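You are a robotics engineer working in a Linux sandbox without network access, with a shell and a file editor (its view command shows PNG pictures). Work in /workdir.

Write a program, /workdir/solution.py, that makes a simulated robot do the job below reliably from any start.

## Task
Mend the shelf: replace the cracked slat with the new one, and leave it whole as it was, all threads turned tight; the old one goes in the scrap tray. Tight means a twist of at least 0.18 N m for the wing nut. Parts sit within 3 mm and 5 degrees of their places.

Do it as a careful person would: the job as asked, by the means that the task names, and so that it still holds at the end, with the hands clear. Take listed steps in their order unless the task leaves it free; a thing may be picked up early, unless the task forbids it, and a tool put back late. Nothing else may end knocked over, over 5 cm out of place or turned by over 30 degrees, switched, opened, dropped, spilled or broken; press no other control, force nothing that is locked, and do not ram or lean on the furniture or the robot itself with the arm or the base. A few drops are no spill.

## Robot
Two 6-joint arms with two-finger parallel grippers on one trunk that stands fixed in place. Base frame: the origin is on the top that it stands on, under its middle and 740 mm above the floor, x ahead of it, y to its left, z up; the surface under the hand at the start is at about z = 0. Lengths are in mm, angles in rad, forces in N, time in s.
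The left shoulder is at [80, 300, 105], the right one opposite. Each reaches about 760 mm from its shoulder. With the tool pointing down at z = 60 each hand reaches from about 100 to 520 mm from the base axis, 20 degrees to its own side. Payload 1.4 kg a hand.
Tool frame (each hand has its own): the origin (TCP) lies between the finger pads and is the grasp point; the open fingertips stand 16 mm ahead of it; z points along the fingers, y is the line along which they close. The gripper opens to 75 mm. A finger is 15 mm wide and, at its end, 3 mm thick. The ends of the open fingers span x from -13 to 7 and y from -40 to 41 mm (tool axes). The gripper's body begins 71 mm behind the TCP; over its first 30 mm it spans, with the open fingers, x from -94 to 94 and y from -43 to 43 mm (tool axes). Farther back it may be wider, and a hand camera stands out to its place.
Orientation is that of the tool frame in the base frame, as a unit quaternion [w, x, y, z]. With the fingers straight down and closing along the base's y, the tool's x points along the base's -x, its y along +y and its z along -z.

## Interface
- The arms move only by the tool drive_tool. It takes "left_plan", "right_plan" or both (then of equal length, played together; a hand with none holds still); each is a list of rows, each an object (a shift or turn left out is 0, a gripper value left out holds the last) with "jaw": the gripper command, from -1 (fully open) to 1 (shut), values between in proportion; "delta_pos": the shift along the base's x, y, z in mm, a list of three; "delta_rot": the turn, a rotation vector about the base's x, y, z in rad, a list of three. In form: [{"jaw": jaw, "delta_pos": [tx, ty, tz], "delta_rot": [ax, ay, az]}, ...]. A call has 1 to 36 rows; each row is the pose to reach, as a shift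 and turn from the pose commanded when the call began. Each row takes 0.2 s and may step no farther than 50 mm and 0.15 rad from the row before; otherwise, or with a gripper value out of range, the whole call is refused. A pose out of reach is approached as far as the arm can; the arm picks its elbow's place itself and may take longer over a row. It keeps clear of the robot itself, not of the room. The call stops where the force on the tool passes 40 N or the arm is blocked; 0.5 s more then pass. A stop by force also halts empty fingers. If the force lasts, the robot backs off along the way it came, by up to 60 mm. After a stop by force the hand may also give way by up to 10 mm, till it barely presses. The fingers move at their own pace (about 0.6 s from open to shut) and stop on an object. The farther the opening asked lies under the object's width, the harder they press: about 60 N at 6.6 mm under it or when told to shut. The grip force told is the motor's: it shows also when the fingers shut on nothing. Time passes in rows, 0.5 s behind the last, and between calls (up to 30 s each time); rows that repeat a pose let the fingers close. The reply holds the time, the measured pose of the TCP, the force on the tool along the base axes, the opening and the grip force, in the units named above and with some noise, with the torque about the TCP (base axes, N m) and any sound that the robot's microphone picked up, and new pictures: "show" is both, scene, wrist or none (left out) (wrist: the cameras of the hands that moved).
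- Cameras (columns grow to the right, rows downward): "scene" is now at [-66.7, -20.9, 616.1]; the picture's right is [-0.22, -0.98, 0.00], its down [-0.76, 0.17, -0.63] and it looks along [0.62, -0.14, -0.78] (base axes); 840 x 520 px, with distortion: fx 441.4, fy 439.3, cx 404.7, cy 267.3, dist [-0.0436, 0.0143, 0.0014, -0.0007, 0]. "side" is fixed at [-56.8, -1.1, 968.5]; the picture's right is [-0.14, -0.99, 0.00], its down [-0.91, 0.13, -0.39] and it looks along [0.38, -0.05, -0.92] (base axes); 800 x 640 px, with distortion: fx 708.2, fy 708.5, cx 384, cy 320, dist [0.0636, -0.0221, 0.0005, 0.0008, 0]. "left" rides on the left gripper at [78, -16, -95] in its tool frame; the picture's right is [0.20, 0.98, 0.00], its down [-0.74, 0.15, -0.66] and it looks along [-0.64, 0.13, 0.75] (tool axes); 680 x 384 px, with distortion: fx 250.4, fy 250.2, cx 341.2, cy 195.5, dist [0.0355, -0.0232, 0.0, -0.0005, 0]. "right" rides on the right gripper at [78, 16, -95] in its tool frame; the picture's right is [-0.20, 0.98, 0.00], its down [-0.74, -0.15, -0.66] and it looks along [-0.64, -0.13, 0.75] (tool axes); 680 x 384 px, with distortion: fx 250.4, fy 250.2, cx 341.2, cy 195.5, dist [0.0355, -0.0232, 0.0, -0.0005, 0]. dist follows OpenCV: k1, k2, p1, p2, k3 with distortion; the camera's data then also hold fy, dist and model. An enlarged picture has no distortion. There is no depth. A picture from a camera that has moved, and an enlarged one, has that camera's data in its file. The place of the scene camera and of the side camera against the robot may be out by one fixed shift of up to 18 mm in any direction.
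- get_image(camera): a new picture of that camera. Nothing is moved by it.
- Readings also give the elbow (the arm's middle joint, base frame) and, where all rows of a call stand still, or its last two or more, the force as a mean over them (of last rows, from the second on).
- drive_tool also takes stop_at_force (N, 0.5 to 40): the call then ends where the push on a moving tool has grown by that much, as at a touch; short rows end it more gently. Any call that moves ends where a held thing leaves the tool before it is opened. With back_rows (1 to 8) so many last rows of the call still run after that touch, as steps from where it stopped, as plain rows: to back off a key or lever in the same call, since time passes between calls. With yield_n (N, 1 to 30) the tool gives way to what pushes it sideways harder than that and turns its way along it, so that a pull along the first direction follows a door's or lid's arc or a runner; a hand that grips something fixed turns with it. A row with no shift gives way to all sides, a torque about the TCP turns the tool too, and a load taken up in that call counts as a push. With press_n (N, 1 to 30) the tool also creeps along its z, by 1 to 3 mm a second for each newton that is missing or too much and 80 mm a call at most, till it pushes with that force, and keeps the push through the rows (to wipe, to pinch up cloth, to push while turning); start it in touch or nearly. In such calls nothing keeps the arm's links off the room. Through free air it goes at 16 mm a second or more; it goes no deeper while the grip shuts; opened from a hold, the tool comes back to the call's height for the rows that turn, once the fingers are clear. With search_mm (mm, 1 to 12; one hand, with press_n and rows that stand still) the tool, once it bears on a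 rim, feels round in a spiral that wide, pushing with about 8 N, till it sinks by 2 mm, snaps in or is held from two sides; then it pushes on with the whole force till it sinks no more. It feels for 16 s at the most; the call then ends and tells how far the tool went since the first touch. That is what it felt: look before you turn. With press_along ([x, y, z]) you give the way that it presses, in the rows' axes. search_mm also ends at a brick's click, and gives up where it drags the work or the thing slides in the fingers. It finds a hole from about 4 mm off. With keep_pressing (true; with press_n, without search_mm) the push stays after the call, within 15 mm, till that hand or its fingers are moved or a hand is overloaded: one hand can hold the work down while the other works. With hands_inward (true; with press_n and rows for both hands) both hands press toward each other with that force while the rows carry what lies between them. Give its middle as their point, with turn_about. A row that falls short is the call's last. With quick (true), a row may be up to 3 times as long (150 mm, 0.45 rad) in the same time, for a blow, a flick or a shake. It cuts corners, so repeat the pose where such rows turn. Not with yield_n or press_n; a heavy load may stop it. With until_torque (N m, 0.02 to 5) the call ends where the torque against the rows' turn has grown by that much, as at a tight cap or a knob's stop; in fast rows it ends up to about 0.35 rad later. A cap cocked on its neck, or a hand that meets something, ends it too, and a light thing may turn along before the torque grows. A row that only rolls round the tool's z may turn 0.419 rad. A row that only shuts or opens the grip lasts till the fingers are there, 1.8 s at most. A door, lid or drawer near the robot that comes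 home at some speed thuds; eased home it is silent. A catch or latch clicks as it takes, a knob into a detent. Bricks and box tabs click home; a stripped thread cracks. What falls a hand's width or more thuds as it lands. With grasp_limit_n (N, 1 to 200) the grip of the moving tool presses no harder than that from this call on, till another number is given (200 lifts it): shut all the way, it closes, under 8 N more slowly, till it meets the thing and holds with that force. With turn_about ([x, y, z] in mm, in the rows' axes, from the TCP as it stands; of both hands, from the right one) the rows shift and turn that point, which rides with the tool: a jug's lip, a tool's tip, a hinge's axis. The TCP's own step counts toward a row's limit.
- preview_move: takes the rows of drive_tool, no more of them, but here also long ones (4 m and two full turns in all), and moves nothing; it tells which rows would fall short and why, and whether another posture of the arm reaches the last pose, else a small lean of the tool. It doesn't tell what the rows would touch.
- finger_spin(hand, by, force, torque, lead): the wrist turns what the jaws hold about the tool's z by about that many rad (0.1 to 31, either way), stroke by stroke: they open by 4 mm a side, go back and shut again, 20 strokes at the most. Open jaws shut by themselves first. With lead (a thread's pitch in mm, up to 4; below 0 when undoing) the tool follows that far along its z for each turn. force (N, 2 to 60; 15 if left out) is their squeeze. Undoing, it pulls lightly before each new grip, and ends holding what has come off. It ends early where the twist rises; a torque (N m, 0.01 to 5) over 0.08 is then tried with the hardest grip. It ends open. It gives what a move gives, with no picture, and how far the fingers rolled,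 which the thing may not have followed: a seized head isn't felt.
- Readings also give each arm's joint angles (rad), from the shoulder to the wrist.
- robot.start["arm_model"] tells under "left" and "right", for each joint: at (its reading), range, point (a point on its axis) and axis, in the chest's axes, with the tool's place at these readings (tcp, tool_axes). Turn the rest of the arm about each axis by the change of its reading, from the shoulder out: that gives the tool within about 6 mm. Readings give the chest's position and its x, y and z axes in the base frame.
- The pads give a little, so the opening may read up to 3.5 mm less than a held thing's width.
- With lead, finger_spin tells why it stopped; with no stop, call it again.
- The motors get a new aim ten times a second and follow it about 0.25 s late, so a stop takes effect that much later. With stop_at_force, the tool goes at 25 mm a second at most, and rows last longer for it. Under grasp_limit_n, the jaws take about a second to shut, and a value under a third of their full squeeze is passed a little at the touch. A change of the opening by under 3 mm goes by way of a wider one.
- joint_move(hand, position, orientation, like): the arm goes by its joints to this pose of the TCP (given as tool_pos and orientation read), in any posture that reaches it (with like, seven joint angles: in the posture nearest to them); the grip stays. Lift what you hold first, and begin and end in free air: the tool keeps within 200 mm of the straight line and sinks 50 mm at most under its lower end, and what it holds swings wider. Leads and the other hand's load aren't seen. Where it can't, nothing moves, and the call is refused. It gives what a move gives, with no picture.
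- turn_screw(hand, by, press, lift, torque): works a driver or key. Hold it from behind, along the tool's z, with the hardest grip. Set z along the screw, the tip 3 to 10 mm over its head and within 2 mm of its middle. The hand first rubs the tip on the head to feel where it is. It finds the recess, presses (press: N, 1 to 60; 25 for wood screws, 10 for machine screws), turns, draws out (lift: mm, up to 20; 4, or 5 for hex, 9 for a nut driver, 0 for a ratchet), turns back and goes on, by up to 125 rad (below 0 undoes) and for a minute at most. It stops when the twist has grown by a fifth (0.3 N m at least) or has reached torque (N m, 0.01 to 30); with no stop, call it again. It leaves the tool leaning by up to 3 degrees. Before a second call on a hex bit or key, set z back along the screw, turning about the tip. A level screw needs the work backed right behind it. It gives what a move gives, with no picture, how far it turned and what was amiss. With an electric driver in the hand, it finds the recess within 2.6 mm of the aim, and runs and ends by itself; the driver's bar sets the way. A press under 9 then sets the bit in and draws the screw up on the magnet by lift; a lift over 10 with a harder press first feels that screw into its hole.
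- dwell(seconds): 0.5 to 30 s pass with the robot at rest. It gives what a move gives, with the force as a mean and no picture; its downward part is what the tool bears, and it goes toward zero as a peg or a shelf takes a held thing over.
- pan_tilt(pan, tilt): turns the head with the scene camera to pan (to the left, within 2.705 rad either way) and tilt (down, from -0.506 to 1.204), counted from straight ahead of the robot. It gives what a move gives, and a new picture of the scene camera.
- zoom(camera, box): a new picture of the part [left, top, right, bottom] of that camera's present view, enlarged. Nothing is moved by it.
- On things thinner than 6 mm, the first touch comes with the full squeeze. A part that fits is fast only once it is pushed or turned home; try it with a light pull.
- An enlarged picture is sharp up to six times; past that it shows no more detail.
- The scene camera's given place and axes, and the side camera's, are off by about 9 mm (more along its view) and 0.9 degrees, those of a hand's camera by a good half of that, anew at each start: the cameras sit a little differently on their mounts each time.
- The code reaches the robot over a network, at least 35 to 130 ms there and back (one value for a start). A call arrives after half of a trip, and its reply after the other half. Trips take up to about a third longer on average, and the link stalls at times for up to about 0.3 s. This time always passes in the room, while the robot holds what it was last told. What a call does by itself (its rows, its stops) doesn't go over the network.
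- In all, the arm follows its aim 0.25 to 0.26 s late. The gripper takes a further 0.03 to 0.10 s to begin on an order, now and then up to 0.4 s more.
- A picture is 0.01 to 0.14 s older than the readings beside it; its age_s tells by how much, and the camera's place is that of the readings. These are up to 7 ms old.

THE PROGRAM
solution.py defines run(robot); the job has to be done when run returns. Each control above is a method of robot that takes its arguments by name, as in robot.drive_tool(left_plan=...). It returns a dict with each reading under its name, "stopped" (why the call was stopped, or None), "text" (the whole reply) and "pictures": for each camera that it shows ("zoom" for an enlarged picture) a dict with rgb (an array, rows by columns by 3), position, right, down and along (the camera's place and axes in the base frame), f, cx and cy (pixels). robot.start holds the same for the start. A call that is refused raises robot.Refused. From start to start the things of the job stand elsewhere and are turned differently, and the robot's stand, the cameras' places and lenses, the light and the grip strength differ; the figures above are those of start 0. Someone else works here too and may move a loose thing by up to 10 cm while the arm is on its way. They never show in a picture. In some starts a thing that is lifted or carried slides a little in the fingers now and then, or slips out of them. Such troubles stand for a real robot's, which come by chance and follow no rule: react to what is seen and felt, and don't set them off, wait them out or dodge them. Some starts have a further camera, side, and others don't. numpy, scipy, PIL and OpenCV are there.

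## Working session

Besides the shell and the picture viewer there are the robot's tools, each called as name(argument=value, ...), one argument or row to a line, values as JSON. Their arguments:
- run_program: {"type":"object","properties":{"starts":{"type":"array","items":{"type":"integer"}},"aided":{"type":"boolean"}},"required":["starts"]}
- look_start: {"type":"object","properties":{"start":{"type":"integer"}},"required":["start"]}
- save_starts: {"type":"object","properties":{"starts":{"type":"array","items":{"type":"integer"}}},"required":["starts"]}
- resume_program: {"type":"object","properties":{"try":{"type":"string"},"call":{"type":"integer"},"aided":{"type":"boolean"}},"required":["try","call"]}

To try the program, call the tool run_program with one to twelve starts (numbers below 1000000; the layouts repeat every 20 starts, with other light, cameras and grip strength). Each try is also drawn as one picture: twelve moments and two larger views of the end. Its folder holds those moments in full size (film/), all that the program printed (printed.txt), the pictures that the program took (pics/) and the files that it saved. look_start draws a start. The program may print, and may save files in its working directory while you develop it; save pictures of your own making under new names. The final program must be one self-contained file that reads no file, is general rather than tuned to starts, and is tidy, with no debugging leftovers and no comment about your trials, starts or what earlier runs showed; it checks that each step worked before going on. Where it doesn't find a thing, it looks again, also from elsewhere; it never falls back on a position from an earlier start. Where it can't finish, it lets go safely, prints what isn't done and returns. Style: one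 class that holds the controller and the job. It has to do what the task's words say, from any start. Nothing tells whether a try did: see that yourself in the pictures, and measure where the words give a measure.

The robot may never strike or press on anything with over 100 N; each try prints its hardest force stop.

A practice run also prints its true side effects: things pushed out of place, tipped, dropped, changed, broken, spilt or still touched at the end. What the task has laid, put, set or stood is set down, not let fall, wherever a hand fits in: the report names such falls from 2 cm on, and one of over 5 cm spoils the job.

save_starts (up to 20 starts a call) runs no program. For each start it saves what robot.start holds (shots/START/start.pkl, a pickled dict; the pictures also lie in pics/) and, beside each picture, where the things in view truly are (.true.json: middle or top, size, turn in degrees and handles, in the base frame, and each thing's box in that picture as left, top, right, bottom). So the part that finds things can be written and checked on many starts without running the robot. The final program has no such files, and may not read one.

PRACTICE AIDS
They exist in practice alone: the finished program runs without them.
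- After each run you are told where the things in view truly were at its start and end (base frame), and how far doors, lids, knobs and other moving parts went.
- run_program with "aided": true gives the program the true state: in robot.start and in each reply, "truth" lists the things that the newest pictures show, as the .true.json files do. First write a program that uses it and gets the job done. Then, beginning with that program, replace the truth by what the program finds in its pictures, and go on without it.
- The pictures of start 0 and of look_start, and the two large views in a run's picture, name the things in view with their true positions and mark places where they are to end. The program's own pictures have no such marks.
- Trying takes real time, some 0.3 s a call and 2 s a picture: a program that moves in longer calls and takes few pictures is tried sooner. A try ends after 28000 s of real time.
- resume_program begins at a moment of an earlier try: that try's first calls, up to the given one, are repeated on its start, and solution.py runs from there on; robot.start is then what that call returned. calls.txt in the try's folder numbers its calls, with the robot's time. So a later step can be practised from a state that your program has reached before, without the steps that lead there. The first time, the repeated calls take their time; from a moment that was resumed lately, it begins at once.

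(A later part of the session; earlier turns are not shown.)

```bash
cd /workdir; for r in 100 101 107 111 108; do echo == $r; grep -B3 '!!' runs/017_start$r/log.txt | cut -c1-185; done
```

```text
== 100
388 1034s   > pick batten
392 1050s     look v118 l x1.0 True 0.62/429 [-0.3  0.4  0.1 -0.   0.1 -0.1]
392 1050s     fit v118 batten False 0.12/19 0.03/9 0.01/1 [-114.9 222.7 2.0 y90.0 t0.8] true [-129.  284.    0.] y87 t0
392 1050s   !! SETBACK in pick the batten is not where it was (gap 42.7)
--
408 1090s      look v124 l x1.0 True 0.55/439 [ 1.1 -0.6  0.8 -0.2 -0.1  0. ]
408 1090s      fit v124 batten True 0.73/93 0.72/91 0.71/97 [-126.0 274.3 81.6 y89.7 t16.7] true [-127.  273.   32.] y90 t18
408 1090s    < hoist None [-126.0 274.3 81.6 y89.7 t16.7] true [-127.  273.   32.] y90 t18 gap 27.3 F [-0.1 -2.3 -3. ] Tz 0.20
408 1090s   !! SETBACK in place the batten has turned in the fingers (gap 27.3)
--
435 1154s      look v133 l x1.0 True 0.60/425 [ 0.7 -0.1  0.1 -0.1 -0.1  0.2]
435 1154s      fit v133 batten True 0.77/113 0.76/115 0.75/110 [-117.0 276.2 81.7 y90.4 t9.2] true [-117.  274.   54.] y91 t10
435 1154s    < hoist None [-117.0 276.2 81.7 y90.4 t9.2] true [-117.  274.   54.] y91 t10 gap 27.5 F [-2.2  0.8 -3.3] Tz 0.02
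435 1154s   !! SETBACK in place the batten has turned in the fingers (gap 27.5)
--
634 1662s     look v205 r x2.2 True 0.43/241 0.45/248 [ 0.   0.3  0.2 -0.1 -0.1  0.1]
634 1662s     nut v205 True 0.93/98 [94.2 -0.0 55.6 y163.4 t0.1] true [95.  0. 54.] y163 t0
635 1665s    < grasp None [94.2 -0.0 55.6 y163.4 t0.1] true [95.  0. 54.] y163 t0 gap 14.5 F [-1.  -1.4  0. ] Tz 0.01
636 1665s    !! drive_tool stopped in row 15 (right hand): the torque grew by the amount asked; the commanded pose is now the measured one []
--
742 1969s     look v233 r x2.2 True 0.57/334 [ 0.1 -0.1 -0.1 -0.  -0.  -0. ]
742 1969s     nut v233 True 0.82/84 [-95.1 -0.2 54.6 y-131.4 t0.2] true [-95.   1.  54.] y230 t0
743 1971s    < grasp None [-95.1 -0.2 54.6 y-131.4 t0.2] true [-95.   1.  54.] y230 t0 gap 14.8 F [ 0.9 -1.1 -0.8] Tz 0.04
744 1971s    !! drive_tool stopped in row 17 (right hand): the torque grew by the amount asked; the commanded pose is now the measured one []
== 101
276 718s    nut v80 True 0.97/109 [93.8 -0.1 60.6 y109.7 t0.1] true [95.  0. 60.] y110 t0
277 720s   < grasp None [93.8 -0.1 60.6 y109.7 t0.1] true [95.  0. 60.] y110 t0 gap 14.9 F [-5.2 -4.2  0. ] Tz -0.02
278 724s   < twist None 112 [94.0 -0.5 61.4 y-138.0 t1.0] true [95.  0. 61.] y222 t0 gap 14.9 F [-2.8 -1.   0.1] Tz -0.09
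279 724s    !! drive_tool stopped in row 4 (right hand): the force on the tool passed its limit at 40 N (the readings are from after the stop); the commanded pose is now the measured on
279 725s    < ease stopped in row 4 (right hand): the force on the tool passed its limit at 40 N (the readings are from after the stop); the commanded pose is now the measured one [ 0.2
280 725s    !! drive_tool None ['stops so far: 1, the hardest at 40 N']
280 727s    < ease None [-0.3  1.1 -0.2  0.4 -0.   1.1][93.7 0.8 61.1 y-136.9 t1.0] true [95.  1. 61.] y223 t0 gap 14.9 F [2.5 2.5 1.1] Tz -0.03
280 727s   < lifts False [93.7 0.8 61.1 y-136.9 t1.0] true [95.  1. 61.] y223 t0 gap 14.9 F [2.5 2.5 1.1] Tz -0.03
281 727s  !! drive_tool None ['stops so far: 1, the hardest at 40 N']
282 728s  !! drive_tool None ['stops so far: 1, the hardest at 40 N']
283 734s    look v81 r x2.2 True 0.76/348 [ 0.9 -0.7  0.3 -0.  -0.   0.1]
283 734s    nut v81 True 0.95/104 [93.8 0.1 60.8 y-137.0 t0.0] true [95.  1. 61.] y223 t0
284 734s  !! drive_tool None ['stops so far: 1, the hardest at 40 N']
285 738s    look v82 r x2.2 True 0.74/344 [-0.6  0.2 -0.4  0.   0.   0. ]
285 738s    nut v82 True 0.95/106 [93.7 -0.3 60.9 y-137.2 t0.1] true [95.  1. 61.] y223 t0
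286 738s  !! drive_tool None ['stops so far: 1, the hardest at 40 N']
287 741s    look v83 r x2.2 True 0.77/358 [-0.1  0.3 -0.2 -0.   0.   0.1]
287 741s    nut v83 True 0.94/101 [93.7 -0.2 61.0 y-137.3 t0.1] true [95.  1. 61.] y223 t0
288 741s   !! drive_tool None ['stops so far: 1, the hardest at 40 N']
288 743s   < grasp None [93.7 -0.2 61.0 y-137.3 t0.1] true [95.  1. 61.] y223 t0 gap 14.6 F [3.6 2.5 2.3] Tz 0.00
289 743s   !! drive_tool None ['stops so far: 1, the hardest at 40 N']
289 748s   < twist None 134 [93.1 1.4 62.1 y-3.2 t0.7] true [95.  1. 61.] y-3 t0 gap 14.6 F [10.1  7.9  4.9] Tz -0.02
290 748s    !! drive_tool None ['stops so far: 1, the hardest at 40 N']
290 750s    < ease None [ 0.2 -0.7 -8.8 -1.   1.2  0.2][92.9 0.5 62.3 y-3.0 t1.8] true [95.  1. 61.] y-3 t0 gap 14.6 F [-6.6 -4.4 -2.3] Tz -0.03
291 750s    !! drive_tool None ['stops so far: 1, the hardest at 40 N']
291 753s    < ease None [ 0.3 -0.3 -0.  -0.4  0.3  0.1][93.3 1.0 62.0 y-3.1 t0.8] true [95.  1. 61.] y-3 t0 gap 14.6 F [2.9 3.  1.7] Tz -0.02
291 753s   < lifts False [93.3 1.0 62.0 y-3.1 t0.8] true [95.  1. 61.] y-3 t0 gap 14.6 F [2.9 3.  1.7] Tz -0.02
292 753s  !! drive_tool None ['stops so far: 1, the hardest at 40 N']
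293 754s  !! drive_tool None ['stops so far: 1, the hardest at 40 N']
294 760s    look v84 r x2.2 True 0.84/381 [-0.3  0.2  0.1 -0.  -0.   0. ]
294 760s    nut v84 True 0.94/112 [94.0 -0.1 61.0 y-2.9 t0.1] true [95.  1. 61.] y-3 t0
295 760s  !! drive_tool None ['stops so far: 1, the hardest at 40 N']
296 764s    look v85 r x2.2 True 0.83/384 [ 0.1 -0.3  0.2 -0.   0.  -0. ]
296 764s    nut v85 True 0.93/114 [94.0 -0.1 61.0 y-3.1 t0.1] true [95.  1. 61.] y-3 t0
297 764s   !! drive_tool None ['stops so far: 1, the hardest at 40 N']
297 765s   < grasp None [94.0 -0.1 61.0 y-3.1 t0.1] true [95.  1. 61.] y-3 t0 gap 39.7 F [0.4 0.9 0.1] Tz 0.02
298 765s   !! drive_tool None ['stops so far: 1, the hardest at 40 N']
298 769s   < twist None 113 [97.0 0.1 63.2 y109.5 t0.7] true [99. -1. 63.] y109 t1 gap 39.7 F [-7.8 -6.6 -3.2] Tz -0.05
299 769s    !! drive_tool None ['stops so far: 1, the hardest at 40 N']
--
300 772s == checkpoint 5
300 772s  > set_aside wing nut
300 772s   > place right
301 772s    !! drive_tool None ['stops so far: 1, the hardest at 40 N']
302 773s      look v87 r x2.0 True 0.44/416 0.45/398 [-1.   0.5 -0.2 -0.  -0.1 -0.1]
303 773s      fit v88 wing nut True 0.91/174 [101.8 3.6 72.0 y109.5 t2.0] true [103.   3.  71.] y110 t2
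303 773s    < hoist None [101.8 3.6 72.0 y109.5 t2.0] true [103.   3.  71.] y110 t2 gap 39.7 F [-4.8 -3.5 -2.6] Tz -0.01
304 773s    !! drive_tool None ['stops so far: 1, the hardest at 40 N']
305 783s      look v89 r x1.0 True 0.55/431 [ 0.2 -0.5 -0.4  0.1  0.2  0.1]
306 783s      fit v90 wing nut True 0.88/168 [-64.3 -250.1 69.1 y0.1 t0.1] true [ -63. -249.   68.] y0 t1
306 783s    < carry None [-64.3 -250.1 69.1 y0.1 t0.1] true [ -63. -249.   68.] y0 t1 gap 39.7 F [1.3 0.  0. ] Tz -0.01
307 783s    !! drive_tool None ['stops so far: 1, the hardest at 40 N']
307 786s    < reach None [-0.1  0.8  0.9  0.1 -0.1  0.1]
308 786s    !! drive_tool None ['stops so far: 1, the hardest at 40 N']
308 789s    < ease None [ 1.3 -0.5  1.   0.2 -0.3  0.1][-63.6 -250.4 2.9 y0.1 t0.3] true [ -62. -250.    1.] y0 t1 gap 39.7 F [1.1 0.2 1.6] Tz 0.03
309 789s    !! drive_tool None ['stops so far: 1, the hardest at 40 N']
309 791s    < ease None [-0.4 -0.7  6.1  0.  -0.2  0.2][-65.3 -250.7 1.0 y0.2 t0.2] true [ -64. -250.    0.] y0 t1 gap 39.7 F [-1.  -0.2  5.4] Tz 0.01
310 791s   !! drive_tool None ['stops so far: 1, the hardest at 40 N']
311 792s   !! drive_tool None ['stops so far: 1, the hardest at 40 N']
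312 793s   !! drive_tool None ['stops so far: 1, the hardest at 40 N']
--
314 797s == checkpoint 6
314 797s  > set_aside collar
314 797s   > pick collar
315 797s   !! drive_tool None ['stops so far: 1, the hardest at 40 N']
316 805s     look v93 r x2.0 True 0.76/735 [-0.1  0.1 -1.3 -0.  -0.  -0.2]
317 805s     fit v94 collar True 0.99/95 [-93.6 0.2 45.9 y0.0 t0.1] true [-93.   1.  46.] y0 t0
318 805s    !! drive_tool None ['stops so far: 1, the hardest at 40 N']
318 809s    < reach None [-0.2  1.2  1.3  0.6 -0.1  0.2]
319 809s    !! drive_tool None ['stops so far: 1, the hardest at 40 N']
319 812s    < ease None [-0.1 -0.7  0.3 -0.2 -0.   0.1] gap 38.7 F [-0.9 -2.2  0.3] Tz 0.04
320 812s     look v95 r x2.0 True 0.74/567 [ 0.6 -0.3  0.1  0.1 -0.   0. ]
321 812s     fit v96 collar True 0.92/92 [-93.5 0.3 45.9 y-0.0 t0.1] true [-93.   1.  46.] y0 t0
322 812s    !! drive_tool None ['stops so far: 1, the hardest at 40 N']
322 814s    < grasp None [-93.5 0.3 45.9 y-0.0 t0.1] true [-92.   0.  46.] y0 t0 gap 23.0 F [-1.2 -2.7 -1.4] Tz -0.02
323 814s     !! drive_tool None ['stops so far: 1, the hardest at 40 N']
--
324 817s      look v97 r x1.0 True 0.68/665 [-0.7  0.5  0.   0.  -0.   0. ]
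324 817s    < lifts True [-93.8 -0.2 56.7 y-0.0 t0.5] true [-93.   0.  57.] y0 t1 gap 23.0 F [-0.8  0.2 -0.5] Tz -0.03
324 817s   > place right
325 817s    !! drive_tool None ['stops so far: 1, the hardest at 40 N']
326 819s      look v98 r x2.0 True 0.76/743 [-0.1  0.   0.1  0.  -0.   0. ]
327 819s      fit v99 collar True 0.90/69 [-94.4 -1.3 66.3 y-0.0 t2.5] true [-94.  -1.  66.] y0 t1
327 819s    < hoist None [-94.4 -1.3 66.3 y-0.0 t2.5] true [-94.  -1.  66.] y0 t1 gap 23.0 F [-1.3 -1.1 -2.5] Tz -0.02
328 819s    !! drive_tool None ['stops so far: 1, the hardest at 40 N']
329 825s      look v100 r x1.0 True 0.74/378 [-0.4 -0.2  0.4 -0.1  0.1 -0.2]
330 825s      fit v101 collar True 0.84/65 [-66.7 -326.6 69.4 y-0.1 t1.1] true [ -66. -326.   69.] y0 t0
330 825s    < carry None [-66.7 -326.6 69.4 y-0.1 t1.1] true [ -66. -326.   69.] y0 t0 gap 23.0 F [-0.5  0.1 -1.2] Tz 0.00
331 825s    !! drive_tool None ['stops so far: 1, the hardest at 40 N']
331 829s    < reach None [ 1.4  0.2  0.9  0.1 -0.3  0.1]
332 829s    !! drive_tool None ['stops so far: 1, the hardest at 40 N']
332 831s    < ease None [-0.4 -0.2  0.2  0.2  0.2  0.1][-65.5 -325.1 2.1 y0.1 t0.2] true [ -65. -325.    1.] y0 t2 gap 23.0 F [ 1.  -0.7  0.7] Tz -0.01
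333 831s    !! drive_tool None ['stops so far: 1, the hardest at 40 N']
333 833s    < ease None [-1.3  0.1  5.9  0.2  0.1 -0.3][-66.3 -324.8 0.8 y-0.3 t0.3] true [ -66. -325.    0.] y0 t1 gap 23.0 F [ 0.5 -0.5  6.9] Tz -0.01
334 833s   !! drive_tool None ['stops so far: 1, the hardest at 40 N']
335 834s   !! drive_tool None ['stops so far: 1, the hardest at 40 N']
336 836s   !! drive_tool None ['stops so far: 1, the hardest at 40 N']
--
338 839s == checkpoint 7
338 839s  > set_aside collar
338 839s   > pick collar
339 839s   !! drive_tool None ['stops so far: 1, the hardest at 40 N']
340 848s     look v104 r x2.0 True 0.82/545 [-1.7 -0.1  0.5 -0.   0.2  0. ]
341 848s     fit v105 collar True 0.59/74 0.65/78 [94.5 -0.4 45.9 y-0.0 t0.1] true [95.  0. 46.] y0 t0
342 848s    !! drive_tool None ['stops so far: 1, the hardest at 40 N']
342 851s    < reach None [ 1.6 -0.1 -1.8 -0.1  0.1 -0.1]
343 851s    !! drive_tool None ['stops so far: 1, the hardest at 40 N']
343 854s    < ease None [-0.  -0.1  2.  -0.  -0.1  0.2] gap 37.6 F [8.3 7.5 3. ] Tz 0.02
344 854s     look v106 r x2.0 True 0.65/426 [ 0.4 -0.2  0.2  0.  -0.  -0.1]
345 854s     fit v107 collar True 0.74/81 0.72/79 [95.2 -0.4 45.9 y-0.1 t0.1] true [95.  0. 46.] y0 t0
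346 854s    !! drive_tool None ['stops so far: 1, the hardest at 40 N']
346 858s    < reach None [-0.9 -0.5  1.1  0.   0.   0. ]
347 858s    !! drive_tool None ['stops so far: 1, the hardest at 40 N']
347 859s    < grasp None [95.2 -0.4 45.9 y-0.1 t0.1] true [95.  0. 46.] y0 t0 gap 22.5 F [-0.6  0.8 -0.2] Tz -0.01
348 859s     !! drive_tool None ['stops so far: 1, the hardest at 40 N']
--
349 863s      look v108 r x1.0 True 0.71/535 [ 0.   0.8  0.7 -0.   0.   0. ]
349 863s    < lifts True [95.1 0.5 64.5 y0.2 t0.4] true [95.  1. 64.] y0 t1 gap 22.5 F [-5.7 -3.2 -1. ] Tz -0.04
349 863s   > place right
350 863s    !! drive_tool None ['stops so far: 1, the hardest at 40 N']
351 864s      look v109 r x2.0 True 0.90/371 [ 0.4 -0.9 -0.2 -0.  -0.  -0. ]
352 864s      fit v110 collar True 0.99/72 [94.2 0.5 71.5 y0.2 t0.6] true [95.  1. 71.] y0 t1
352 864s    < hoist None [94.2 0.5 71.5 y0.2 t0.6] true [95.  1. 71.] y0 t1 gap 22.5 F [-1.7 -3.  -1.1] Tz 0.00
353 864s    !! drive_tool None ['stops so far: 1, the hardest at 40 N']
354 870s      look v111 r x1.0 True 0.72/450 [ 0.3  0.6 -0.9  0.  -0.1  0.2]
355 870s      fit v112 collar True 0.98/71 [-140.2 -223.6 73.8 y0.4 t0.2] true [-140. -223.   73.] y0 t1
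355 870s    < carry None [-140.2 -223.6 73.8 y0.4 t0.2] true [-140. -223.   73.] y0 t1 gap 22.5 F [-0.5 -0.9 -0.2] Tz -0.03
356 870s    !! drive_tool None ['stops so far: 1, the hardest at 40 N']
356 874s    < reach None [-0.3  0.7 -0.2  0.   0.2 -0.1]
357 874s    !! drive_tool None ['stops so far: 1, the hardest at 40 N']
357 877s    < ease None [ 0.3  0.3  0.6 -0.1 -0.2 -0.1][-139.6 -224.8 1.4 y-0.1 t0.3] true [-139. -225.    1.] y0 t1 gap 22.5 F [ 0.1 -0.1  0.9] Tz -0.01
358 877s    !! drive_tool None ['stops so far: 1, the hardest at 40 N']
358 879s    < ease None [ 0.6  0.7  6.1  0.4 -0.1 -0. ][-139.4 -224.1 -0.1 y-0.0 t0.4] true [-138. -224.    0.] y0 t1 gap 22.5 F [-0.1 -1.   7.6] Tz 0.01
359 879s   !! drive_tool None ['stops so far: 1, the hardest at 40 N']
360 880s   !! drive_tool None ['stops so far: 1, the hardest at 40 N']
361 882s   !! drive_tool None ['stops so far: 1, the hardest at 40 N']
--
363 885s == checkpoint 8
363 885s  > set_aside batten
363 885s   > pick batten
364 885s   !! drive_tool None ['stops so far: 1, the hardest at 40 N']
365 893s   !! drive_tool None ['stops so far: 1, the hardest at 40 N']
366 900s     look v115 l x1.0 True 0.69/655 [-0.5 -1.   0.3 -0.   0.   0.1]
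366 900s     fit v115 batten True 0.79/134 0.93/135 [-94.0 -0.6 32.2 y0.1 t0.1] true [-93.   1.  32.] y0 t0
367 900s    !! drive_tool None ['stops so far: 1, the hardest at 40 N']
367 903s    < reach None [-0.7 -0.1 -0.5  0.1 -0.  -0.1]
368 903s    !! drive_tool None ['stops so far: 1, the hardest at 40 N']
368 907s    < ease None [ 0.5 -1.5  1.3 -0.3 -0.  -0.2] gap 43.0 F [ 1.1 -0.6  0.4] Tz 0.01
369 907s     look v116 l x1.0 True 0.65/623 [ 0.4  0.5  0.  -0.   0.   0.1]
369 907s     fit v116 batten True 0.65/115 0.81/132 [-94.4 -0.9 32.3 y-0.0 t0.2] true [-93.   1.  32.] y0 t0
370 907s    !! drive_tool None ['stops so far: 1, the hardest at 40 N']
370 910s    < reach None [-0.  -0.4  0.8 -0.2  0.1  0.2]
371 910s    !! drive_tool None ['stops so far: 1, the hardest at 40 N']
371 912s    < grasp None [-94.4 -0.9 32.3 y-0.0 t0.2] true [-94.   1.  32.] y0 t0 gap 27.5 F [-0.6 -0.2  1.9] Tz -0.01
372 912s     !! drive_tool None ['stops so far: 1, the hardest at 40 N']
--
373 915s      look v117 l x1.0 True 0.57/426 [ 0.3  0.3 -0.2 -0.   0.1 -0. ]
373 915s    < lifts True [-95.4 -1.0 42.4 y-0.2 t0.4] true [-94.   1.  41.] y0 t0 gap 27.5 F [ 2.5 -2.1 -0.1] Tz -0.04
373 915s   > place left
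374 915s    !! drive_tool None ['stops so far: 1, the hardest at 40 N']
375 917s      look v118 l x1.0 True 0.56/404 [ 0.3 -0.4 -0.2 -0.  -0.  -0. ]
375 917s      fit v118 batten False 0.21/40 0.21/44 0.21/49 [-95.1 0.6 74.4 y-0.1 t1.3] true [-94.   0.  32.] y0 t0
375 917s    < hoist None [-95.1 0.6 74.4 y-0.1 t1.3] true [-94.   0.  32.] y0 t0 gap 28.3 F [-0.6 -0.1 -1.9] Tz 0.01
< truncated lines 191-923 >
... y-46.9 t0.1] true [-94.  -1.  59.] y-47 t0
813 1958s    !! drive_tool None ['stops so far: 1, the hardest at 40 N']
813 1960s    < grasp None [-94.5 0.4 58.6 y-46.9 t0.1] true [-94.  -1.  59.] y-47 t0 gap 14.8 F [-0.9  1.9  0.7] Tz -0.03
814 1960s    !! drive_tool None ['stops so far: 1, the hardest at 40 N']
814 1964s    < twist None -135 [-95.5 -1.2 57.9 y178.3 t0.7] true [-94.  -1.  58.] y178 t0 gap 14.8 F [-1.9  1.7 -0.8] Tz 0.08
815 1964s   !! drive_tool None ['stops so far: 1, the hardest at 40 N']
816 1966s   !! drive_tool None ['stops so far: 1, the hardest at 40 N']
817 1972s     look v253 l x2.2 True 0.71/475 [-0.3  0.   0.2  0.   0.1  0. ]
817 1972s     nut v253 True 0.95/108 [-94.3 0.0 58.0 y178.3 t0.0] true [-94.  -1.  58.] y178 t0
818 1972s    !! drive_tool None ['stops so far: 1, the hardest at 40 N']
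818 1974s    < grasp None [-94.3 0.0 58.0 y178.3 t0.0] true [-94.  -1.  58.] y178 t0 gap 39.9 F [0.1 0.4 0.1] Tz 0.01
819 1974s    !! drive_tool None ['stops so far: 1, the hardest at 40 N']
819 1977s    < twist None -113 [-95.7 -1.7 57.6 y65.6 t0.6] true [-94.  -1.  58.] y66 t0 gap 39.9 F [ 0.5 -0.2  0.6] Tz 0.05
820 1977s   !! drive_tool None ['stops so far: 1, the hardest at 40 N']
821 1979s   !! drive_tool None ['stops so far: 1, the hardest at 40 N']
822 1985s     look v254 l x2.2 True 0.69/432 [ 0.1  0.   0.1 -0.  -0.  -0. ]
822 1985s     nut v254 True 0.96/96 [-94.2 0.0 57.5 y65.4 t0.1] true [-94.  -1.  58.] y66 t0
823 1985s    !! drive_tool None ['stops so far: 1, the hardest at 40 N']
823 1987s    < grasp None [-94.2 0.0 57.5 y65.4 t0.1] true [-94.  -1.  58.] y66 t0 gap 14.9 F [-0.1  0.9  0.8] Tz -0.02
824 1987s    !! drive_tool None ['stops so far: 1, the hardest at 40 N']
824 1991s    < twist None -113 [-95.9 -1.9 57.2 y-47.0 t0.8] true [-94.  -1.  57.] y-47 t0 gap 14.9 F [ 0.4 -0.7 -0.2] Tz 0.10
825 1991s   !! drive_tool None ['stops so far: 1, the hardest at 40 N']
826 1992s   !! drive_tool None ['stops so far: 1, the hardest at 40 N']
827 1999s     look v255 l x2.2 True 0.61/516 [ 0.4  0.2 -0.3  0.   0.   0. ]
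827 1999s     nut v255 True 0.95/100 [-94.5 0.6 57.4 y-46.8 t0.1] true [-94.  -1.  57.] y-47 t0
828 1999s    !! drive_tool None ['stops so far: 1, the hardest at 40 N']
828 2001s    < grasp None [-94.5 0.6 57.4 y-46.8 t0.1] true [-94.  -1.  57.] y-49 t0 gap 14.7 F [ 2.  -1.   0.3] Tz -0.03
829 2001s    !! drive_tool None ['stops so far: 1, the hardest at 40 N']
829 2005s    < twist None -135 [-95.4 -1.5 56.8 y178.4 t0.7] true [-94.  -1.  57.] y177 t0 gap 14.7 F [ 0.7 -1.9  1.2] Tz 0.04
830 2005s   !! drive_tool None ['stops so far: 1, the hardest at 40 N']
831 2007s   !! drive_tool None ['stops so far: 1, the hardest at 40 N']
832 2013s     look v256 l x2.2 True 0.69/437 [-0.8 -0.4  0.3  0.   0.  -0. ]
832 2013s     nut v256 True 0.97/114 [-94.4 0.1 56.7 y176.9 t0.0] true [-94.  -1.  57.] y177 t0
833 2013s    !! drive_tool None ['stops so far: 1, the hardest at 40 N']
833 2015s    < grasp None [-94.4 0.1 56.7 y176.9 t0.0] true [-94.  -1.  57.] y177 t0 gap 39.9 F [-2.   2.2  0.5] Tz -0.03
834 2015s    !! drive_tool None ['stops so far: 1, the hardest at 40 N']
834 2018s    < twist None -113 [-95.6 -1.6 56.4 y64.2 t0.3] true [-94.  -1.  56.] y64 t0 gap 39.9 F [-1.1  2.1 -0.3] Tz 0.08
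835 2018s   !! drive_tool None ['stops so far: 1, the hardest at 40 N']
836 2020s   !! drive_tool None ['stops so far: 1, the hardest at 40 N']
837 2026s     look v257 l x2.2 True 0.70/415 [-0.5 -0.4 -0.1  0.  -0.  -0.1]
837 2026s     nut v257 True 0.98/98 [-94.2 -0.0 56.3 y63.9 t0.0] true [-94.  -1.  56.] y64 t0
838 2026s   !! drive_tool None ['stops so far: 1, the hardest at 40 N']
839 2029s     look v258 l x2.2 True 0.73/437 [ 0.6  0.3 -0.1 -0.1  0.   0.1]
839 2029s     nut v258 True 0.97/98 [-94.2 -0.2 56.3 y63.8 t0.1] true [-94.  -1.  56.] y64 t0
840 2029s    !! drive_tool None ['stops so far: 1, the hardest at 40 N']
840 2031s    < grasp None [-94.2 -0.2 56.3 y63.8 t0.1] true [-94.  -1.  56.] y65 t0 gap 14.5 F [-1.   0.   0.2] Tz -0.01
841 2031s    !! drive_tool None ['stops so far: 1, the hardest at 40 N']
841 2035s    < twist None -111 [-95.6 -2.0 55.7 y-47.6 t0.5] true [-94.  -1.  56.] y-46 t0 gap 14.5 F [ 0.8 -2.3  0.6] Tz 0.06
842 2035s   !! drive_tool None ['stops so far: 1, the hardest at 40 N']
843 2036s   !! drive_tool None ['stops so far: 1, the hardest at 40 N']
844 2043s     look v259 l x2.2 True 0.61/523 [ 0.1  0.  -0.2  0.1 -0.1 -0. ]
844 2043s     nut v259 True 0.96/101 [-94.4 0.5 56.1 y-46.5 t0.1] true [-94.  -1.  56.] y-46 t0
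845 2043s    !! drive_tool None ['stops so far: 1, the hardest at 40 N']
845 2045s    < grasp None [-94.4 0.5 56.1 y-46.5 t0.1] true [-94.  -1.  56.] y-49 t0 gap 14.8 F [-0.5  1.1 -0.1] Tz 0.01
846 2045s    !! drive_tool None ['stops so far: 1, the hardest at 40 N']
846 2050s    < twist None -134 [-96.4 -2.5 55.5 y179.6 t0.8] true [-94.  -1.  56.] y177 t0 gap 14.8 F [-1.6  0.9 -0.2] Tz 0.08
847 2050s   !! drive_tool None ['stops so far: 1, the hardest at 40 N']
848 2051s   !! drive_tool None ['stops so far: 1, the hardest at 40 N']
849 2057s     look v260 l x2.2 True 0.68/458 [ 0.3  0.3  0.2 -0.   0.1  0.1]
849 2057s     nut v260 True 0.98/115 [-94.3 -0.0 55.4 y177.3 t0.1] true [-94.  -1.  56.] y177 t0
850 2057s   !! drive_tool None ['stops so far: 1, the hardest at 40 N']
851 2060s     look v261 l x2.2 True 0.69/457 [-0.5 -0.5 -0.  -0.1 -0.  -0. ]
851 2060s     nut v261 True 0.95/111 [-94.3 0.0 55.5 y177.3 t0.0] true [-94.  -1.  56.] y177 t0
852 2060s    !! drive_tool None ['stops so far: 1, the hardest at 40 N']
852 2062s    < grasp None [-94.3 0.0 55.5 y177.3 t0.0] true [-95.  -1.  56.] y177 t0 gap 40.0 F [-0.4  2.1 -0.7] Tz -0.04
853 2062s    !! drive_tool None ['stops so far: 1, the hardest at 40 N']
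853 2066s    < twist None -114 [-95.5 -1.1 54.9 y62.9 t0.4] true [-94.   0.  55.] y63 t0 gap 39.9 F [-1.9  0.  -0.6] Tz 0.07
854 2066s   !! drive_tool None ['stops so far: 1, the hardest at 40 N']
855 2068s   !! drive_tool None ['stops so far: 1, the hardest at 40 N']
856 2073s     look v262 l x2.2 True 0.72/427 [ 0.1  0.2  0.2  0.  -0.   0. ]
856 2073s     nut v262 True 0.97/97 [-94.2 0.1 55.0 y62.8 t0.1] true [-94.   0.  55.] y63 t0
857 2073s    !! drive_tool None ['stops so far: 1, the hardest at 40 N']
857 2075s    < grasp None [-94.2 0.1 55.0 y62.8 t0.1] true [-94.   0.  55.] y63 t0 gap 14.8 F [ 0.2 -0.1 -0.3] Tz -0.01
858 2075s    !! drive_tool None ['stops so far: 1, the hardest at 40 N']
858 2079s    < twist None -110 [-96.2 -1.5 54.6 y-46.9 t0.7] true [-94.   0.  55.] y-46 t0 gap 14.8 F [-3.3  5.2  0.3] Tz 0.04
859 2079s   !! drive_tool None ['stops so far: 1, the hardest at 40 N']
860 2081s   !! drive_tool None ['stops so far: 1, the hardest at 40 N']
861 2088s     look v263 l x2.2 True 0.66/556 [ 0.8 -0.  -0.8  0.1 -0.1  0.1]
861 2088s     nut v263 True 0.96/101 [-94.5 0.5 54.9 y-46.4 t0.1] true [-94.   0.  55.] y-46 t0
862 2088s   !! drive_tool None ['stops so far: 1, the hardest at 40 N']
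863 2091s     look v264 l x2.2 True 0.65/508 [-0.1 -0.4 -0.1  0.  -0.1 -0. ]
863 2091s     nut v264 True 0.93/100 [-94.5 0.5 54.9 y-46.5 t0.1] true [-94.   0.  55.] y-46 t0
864 2091s   !! drive_tool None ['stops so far: 1, the hardest at 40 N']
865 2094s     look v265 l x2.2 True 0.68/539 [-0.4 -0.2  0.   0.  -0.  -0. ]
865 2094s     nut v265 True 0.95/100 [-94.4 0.3 54.8 y-46.4 t0.1] true [-94.   0.  55.] y-46 t0
866 2094s    !! drive_tool None ['stops so far: 1, the hardest at 40 N']
866 2097s    < grasp None [-94.4 0.3 54.8 y-46.4 t0.1] true [-94.   0.  55.] y-46 t0 gap 14.8 F [ 1.2 -1.5 -1. ] Tz -0.01
867 2097s    !! drive_tool None ['stops so far: 1, the hardest at 40 N']
867 2101s    < twist None -135 [-95.6 -0.9 54.3 y178.5 t0.5] true [-94.   1.  54.] y178 t0 gap 14.8 F [ 0.4 -1.  -0.5] Tz 0.02
868 2101s   !! drive_tool None ['stops so far: 1, the hardest at 40 N']
869 2102s   !! drive_tool None ['stops so far: 1, the hardest at 40 N']
870 2108s     look v266 l x2.2 True 0.71/454 [-0.3 -0.1  0.4 -0.1  0.   0.1]
870 2108s     nut v266 True 0.96/110 [-94.3 0.3 54.2 y178.4 t0.0] true [-94.   1.  54.] y178 t0
871 2108s   !! drive_tool None ['stops so far: 1, the hardest at 40 N']
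872 2112s     look v267 l x2.2 True 0.70/458 [0.3 0.1 0.1 0.  0.  0. ]
872 2112s     nut v267 True 0.96/110 [-94.4 0.2 54.2 y178.5 t0.0] true [-94.   1.  54.] y178 t0
873 2112s    !! drive_tool None ['stops so far: 1, the hardest at 40 N']
873 2114s    < grasp None [-94.4 0.2 54.2 y178.5 t0.0] true [-94.   1.  54.] y178 t0 gap 39.8 F [-2.6  2.2 -0.1] Tz -0.03
874 2114s    !! drive_tool None ['stops so far: 1, the hardest at 40 N']
874 2118s    < twist None -113 [-94.8 -0.0 53.8 y65.8 t0.4] true [-94.   1.  54.] y66 t0 gap 39.8 F [-2.9  2.7 -0.5] Tz 0.09
875 2118s   !! drive_tool None ['stops so far: 1, the hardest at 40 N']
876 2120s   !! drive_tool None ['stops so far: 1, the hardest at 40 N']
877 2126s     look v268 l x2.2 True 0.69/426 [-0.3 -0.4 -0.  -0.1  0.   0.1]
877 2126s     nut v268 True 0.97/89 [-94.2 0.3 53.9 y65.8 t0.1] true [-94.   1.  54.] y66 t0
878 2126s    !! drive_tool None ['stops so far: 1, the hardest at 40 N']
878 2128s    < grasp None [-94.2 0.3 53.9 y65.8 t0.1] true [-94.   1.  54.] y66 t0 gap 14.7 F [-2.2  2.6 -0.3] Tz 0.01
879 2128s    !! drive_tool stopped in row 14 (left hand): the torque grew by the amount asked; the commanded pose is now the measured one ['stops so far: 1, the hardest at 40 N']
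879 2135s    < twist stopped in row 14 (left hand): the torque grew by the amount asked; the commanded pose is now the measured one -113 [-95.3 -1.6 53.6 y-22.7 t1.1] true [-94.   1.  5
880 2135s   !! drive_tool None ['stops so far: 1, the hardest at 40 N']
881 2136s   !! drive_tool None ['stops so far: 1, the hardest at 40 N']
882 2143s     look v269 l x2.2 True 0.50/371 0.53/383 [ 1.7  0.4 -0.9  0.1 -0.2 -0. ]
882 2143s     nut v269 True 0.94/98 [-94.6 0.2 54.0 y-22.5 t0.1] true [-94.   1.  54.] y-22 t0
883 2143s    !! drive_tool None ['stops so far: 1, the hardest at 40 N']
883 2146s    < grasp None [-94.6 0.2 54.0 y-22.5 t0.1] true [-94.   1.  54.] y-22 t0 gap 14.8 F [-1.6  1.9  0. ] Tz 0.02
884 2146s    !! drive_tool None ['stops so far: 1, the hardest at 40 N']
885 2147s    !! drive_tool None ['stops so far: 1, the hardest at 40 N']
886 2148s    !! drive_tool None ['stops so far: 1, the hardest at 40 N']
887 2149s    !! drive_tool None ['stops so far: 1, the hardest at 40 N']
888 2151s    !! drive_tool None ['stops so far: 1, the hardest at 40 N']
888 2151s    < draw_tight True [-94.0 0.2 54.1 y-31.4 t0.0] true [-94.   1.  54.] y-31 t0 gap 14.8 F [-1.4  0.5  0.7] Tz 0.06
889 2151s   !! drive_tool None ['stops so far: 1, the hardest at 40 N']
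890 2153s   !! drive_tool None ['stops so far: 1, the hardest at 40 N']
891 2158s     look v270 l x2.2 True 0.80/621 [-1.5 -0.2  0.6 -0.2  0.2  0. ]
891 2158s     nut v270 True 0.87/92 [-94.3 -0.1 53.7 y-30.6 t0.0] true [-94.   1.  54.] y-31 t0
892 2158s !! drive_tool None ['stops so far: 1, the hardest at 40 N']
== 107
739 1816s     look v230 r x2.2 True 0.47/305 0.48/324 [ 1.5  0.3 -0.8 -0.   0.3  0.2]
739 1816s     nut v230 True 0.83/90 [94.4 0.1 54.1 y-29.2 t0.1] true [94.  0. 54.] y-29 t0
740 1819s    < grasp None [94.4 0.1 54.1 y-29.2 t0.1] true [94.  0. 54.] y-29 t0 gap 14.4 F [-4.2 -1.6  0.6] Tz 0.01
741 1819s    !! drive_tool stopped in row 3 (right hand): the torque grew by the amount asked; the commanded pose is now the measured one []
--
758 1845s    > pick wing nut
760 1852s      look v233 r x1.0 True 0.52/108 [-0.8  0.5 -0.1  0.2 -0.1 -0.1]
761 1852s      fit v234 wing nut False 0.00/0 0.00/0 [-113.4 -250.5 -0.2 y0.5 t0.3] true [ -50. -300.    0.] y-13 t0
761 1852s    !! SETBACK in pick the wing nut is not where it was (gap 30.8)
--
877 2204s     look v270 r x2.2 True 0.61/355 [-0.1 -0.  -0.   0.   0.  -0. ]
877 2204s     nut v270 True 0.88/100 [-94.7 0.0 55.0 y-131.9 t0.2] true [-95.   1.  54.] y49 t0
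878 2206s    < grasp None [-94.7 0.0 55.0 y-131.9 t0.2] true [-95.   1.  54.] y49 t0 gap 14.5 F [ 1.7  0.3 -0.1] Tz 0.00
879 2206s    !! drive_tool stopped in row 19 (right hand): the torque grew by the amount asked; the commanded pose is now the measured one []
== 111
764 1806s     nut v240 True 0.92/97 [93.6 0.8 55.8 y-91.3 t0.1] true [94.  0. 56.] y269 t0
766 1809s     look v241 l x2.2 True 0.80/326 [ 0.   0.1 -0.1 -0.   0.   0. ]
766 1809s     nut v241 True 0.88/95 [93.6 0.8 55.8 y-91.3 t0.2] true [94.  0. 56.] y269 t0
767 1811s    !! SETBACK in grasp the fingers missed the wing nut (gap 20.9)
--
822 1931s     look v259 l x2.2 True 0.71/318 [-0.  -0.  -0.   0.1 -0.  -0. ]
822 1931s     nut v259 True 0.89/92 [93.5 1.1 54.1 y91.4 t0.1] true [94.  1. 54.] y92 t0
823 1934s    < grasp None [93.5 1.1 54.1 y91.4 t0.1] true [94.  1. 54.] y91 t0 gap 14.9 F [-3.1  3.7  0.1] Tz 0.01
824 1934s    !! drive_tool stopped in row 11 (left hand): the torque grew by the amount asked; the commanded pose is now the measured one []
--
839 1963s    > pick wing nut
842 1977s      look v262 r x1.0 True 0.74/87 [ 0.5 -1.3 -0.2 -0.1 -0.   0. ]
843 1977s      fit v263 wing nut False 0.00/0 0.00/0 [-136.6 -248.9 1.4 y0.2 t0.5] true [ -53. -287.    0.] y-9 t0
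843 1977s    !! SETBACK in pick the wing nut is not where it was (gap 30.8)
--
974 2356s     look v304 r x2.2 True 0.53/337 [ 0.3  0.9 -0.9 -0.1 -0.2 -0.2]
974 2356s     nut v304 True 0.81/94 [-94.9 0.2 55.3 y-60.2 t0.1] true [-95.   1.  54.] y118 t0
975 2358s    < grasp None [-94.9 0.2 55.3 y-60.2 t0.1] true [-95.   1.  54.] y118 t0 gap 39.8 F [-1.7 -3.3 -0.1] Tz 0.03
976 2358s    !! drive_tool stopped in row 20 (right hand): the torque grew by the amount asked; the commanded pose is now the measured one []
== 108
421 1096s      look v128 r x1.0 True 0.74/442 [ 0.2  0.4  0.2 -0.1 -0.1  0.1]
421 1096s      fit v128 slat True 0.87/115 0.86/117 0.83/114 [-187.9 -240.5 77.2 y7.9 t32.2] true [-192. -242.   23.] y8 t31
421 1096s    < hoist None [-187.9 -240.5 77.2 y7.9 t32.2] true [-192. -242.   23.] y8 t31 gap 43.0 F [-1.5 -3.4 -5.9] Tz 0.03
421 1096s   !! SETBACK in place the slat has turned in the fingers (gap 43.0)
--
740 1872s     look v227 l x2.2 True 0.79/347 [-0.9 -1.  -0.1  0.   0.  -0. ]
740 1872s     nut v227 True 0.90/101 [94.0 0.2 54.0 y-16.1 t0.1] true [95. -1. 54.] y-16 t0
741 1874s    < grasp None [94.0 0.2 54.0 y-16.1 t0.1] true [94. -1. 54.] y-16 t0 gap 39.8 F [-1.9  0.4  0.4] Tz 0.03
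742 1874s    !! drive_tool stopped in row 7 (left hand): the torque grew by the amount asked; the commanded pose is now the measured one []
--
844 2180s     look v253 l x2.2 True 0.47/341 0.47/368 [-0.2 -0.8 -0.6  0.  -0.1  0. ]
844 2180s     nut v253 True 0.94/102 [-93.4 -0.1 54.6 y-0.4 t0.1] true [-93.  -1.  54.] y0 t0
845 2183s    < grasp None [-93.4 -0.1 54.6 y-0.4 t0.1] true [-93.  -1.  54.] y-1 t0 gap 14.7 F [-0.7  1.   0.3] Tz 0.02
846 2183s    !! drive_tool stopped in row 23 (left hand): the torque grew by the amount asked; the commanded pose is now the measured one []
```

```bash
cd /workdir && grep -h 'draw_tight' runs/017_*/log.txt | cut -c1-170
```

```text
648 1688s    < draw_tight True [94.1 -0.2 54.5 y50.0 t0.1] true [95.  0. 54.] y50 t0 gap 39.7 F [-5.6 -2.2  0.1] Tz -0.04
756 1996s    < draw_tight True [-95.3 -0.3 54.7 y97.8 t0.4] true [-95.   1.  54.] y96 t0 gap 39.9 F [2.6 2.  1.2] Tz 0.05
741 1780s    < draw_tight True [93.6 -0.8 54.9 y-47.8 t0.6] true [94.  1. 54.] y-45 t0 gap 14.3 F [1.9 0.5 0.5] Tz 0.04
888 2151s    < draw_tight True [-94.0 0.2 54.1 y-31.4 t0.0] true [-94.   1.  54.] y-31 t0 gap 14.8 F [-1.4  0.5  0.7] Tz 0.06
653 1746s    < draw_tight True [93.9 0.9 54.8 y108.5 t0.1] true [95.  1. 54.] y107 t0 gap 39.7 F [-3.4 -0.8 -0.3] Tz 0.00
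761 2054s    < draw_tight True [-95.3 0.1 54.4 y56.0 t0.3] true [-95.   1.  54.] y55 t0 gap 39.9 F [-1.3  0.   0.5] Tz -0.01
665 1717s    < draw_tight True [93.2 0.7 54.8 y75.9 t0.5] true [94.  0. 54.] y77 t0 gap 39.8 F [-0.6 -1.2  0.4] Tz 0.04
773 2030s    < draw_tight True [-93.9 0.0 54.2 y95.1 t0.2] true [-95.   1.  54.] y94 t0 gap 40.1 F [-1.4  0.2  0.5] Tz -0.03
641 1621s    < draw_tight True [93.7 0.7 54.7 y-61.8 t0.4] true [94.  1. 54.] y-62 t0 gap 14.7 F [-5.9  3.6 -0.1] Tz 0.04
762 1978s    < draw_tight True [-94.4 1.0 54.4 y-72.9 t0.3] true [-94.   1.  54.] y-73 t0 gap 14.5 F [-0.6  0.1 -1. ] Tz -0.01
614 1622s    < draw_tight True [94.6 -0.6 54.1 y47.9 t0.1] true [94.  0. 54.] y48 t0 gap 39.8 F [6.7 4.3 4.4] Tz -0.01
717 1922s    < draw_tight True [-94.1 0.3 55.2 y27.9 t0.6] true [-95.   1.  54.] y30 t0 gap 14.8 F [-2.4 -1.5  0.4] Tz 0.02
662 1756s    < draw_tight True [93.5 -0.5 55.0 y96.3 t0.3] true [94. -1. 54.] y95 t0 gap 39.8 F [-0.3  0.2  0.6] Tz 0.02
807 2128s    < draw_tight True [-94.4 0.5 54.7 y100.7 t0.1] true [-95.   0.  54.] y99 t0 gap 39.7 F [-1.   0.6 -0.5] Tz -0.02
755 1839s    < draw_tight True [92.4 1.3 54.2 y-63.3 t0.3] true [93.  0. 54.] y-62 t0 gap 14.8 F [1.9 0.7 1.4] Tz 0.10
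895 2238s    < draw_tight True [-94.6 -0.2 54.8 y81.2 t0.4] true [-95.   1.  54.] y261 t0 gap 39.6 F [2.9 1.6 0.5] Tz 0.01
756 1899s    < draw_tight True [93.7 0.0 53.9 y-78.9 t0.1] true [95. -1. 54.] y-77 t0 gap 14.4 F [-8.1  4.4 -0.3] Tz 0.00
858 2211s    < draw_tight True [-94.5 -0.6 53.4 y-177.1 t0.2] true [-93.   0.  54.] y183 t0 gap 39.6 F [ 5.  -4.1  1.6] Tz -0.02
754 1821s    < draw_tight True [93.7 0.6 54.6 y73.6 t0.2] true [94. -1. 54.] y73 t0 gap 40.1 F [5.9 2.3 3.3] Tz 0.03
905 2260s    < draw_tight True [-94.4 0.0 54.2 y-40.3 t0.7] true [-94.   1.  54.] y-38 t0 gap 14.8 F [ 0.  -0.7  0.2] Tz 0.03
836 1957s    < draw_tight True [94.6 2.3 54.2 y2.8 t0.6] true [95.  1. 54.] y4 t0 gap 39.6 F [-2.9  1.1 -1.8] Tz 0.01
992 2390s    < draw_tight True [-94.7 -0.0 55.0 y129.9 t0.6] true [-95.   1.  54.] y-46 t0 gap 14.5 F [-1.1 -0.7  0.7] Tz 0.04
613 1579s    < draw_tight True [94.8 -0.0 54.9 y141.3 t0.2] true [95. -1. 54.] y144 t0 gap 15.1 F [3.  2.4 0.8] Tz 0.05
764 1976s    < draw_tight True [-94.2 0.1 54.5 y106.5 t0.3] true [-95.   0.  54.] y106 t0 gap 40.0 F [-0.5 -2.6  0.2] Tz 0.06
```

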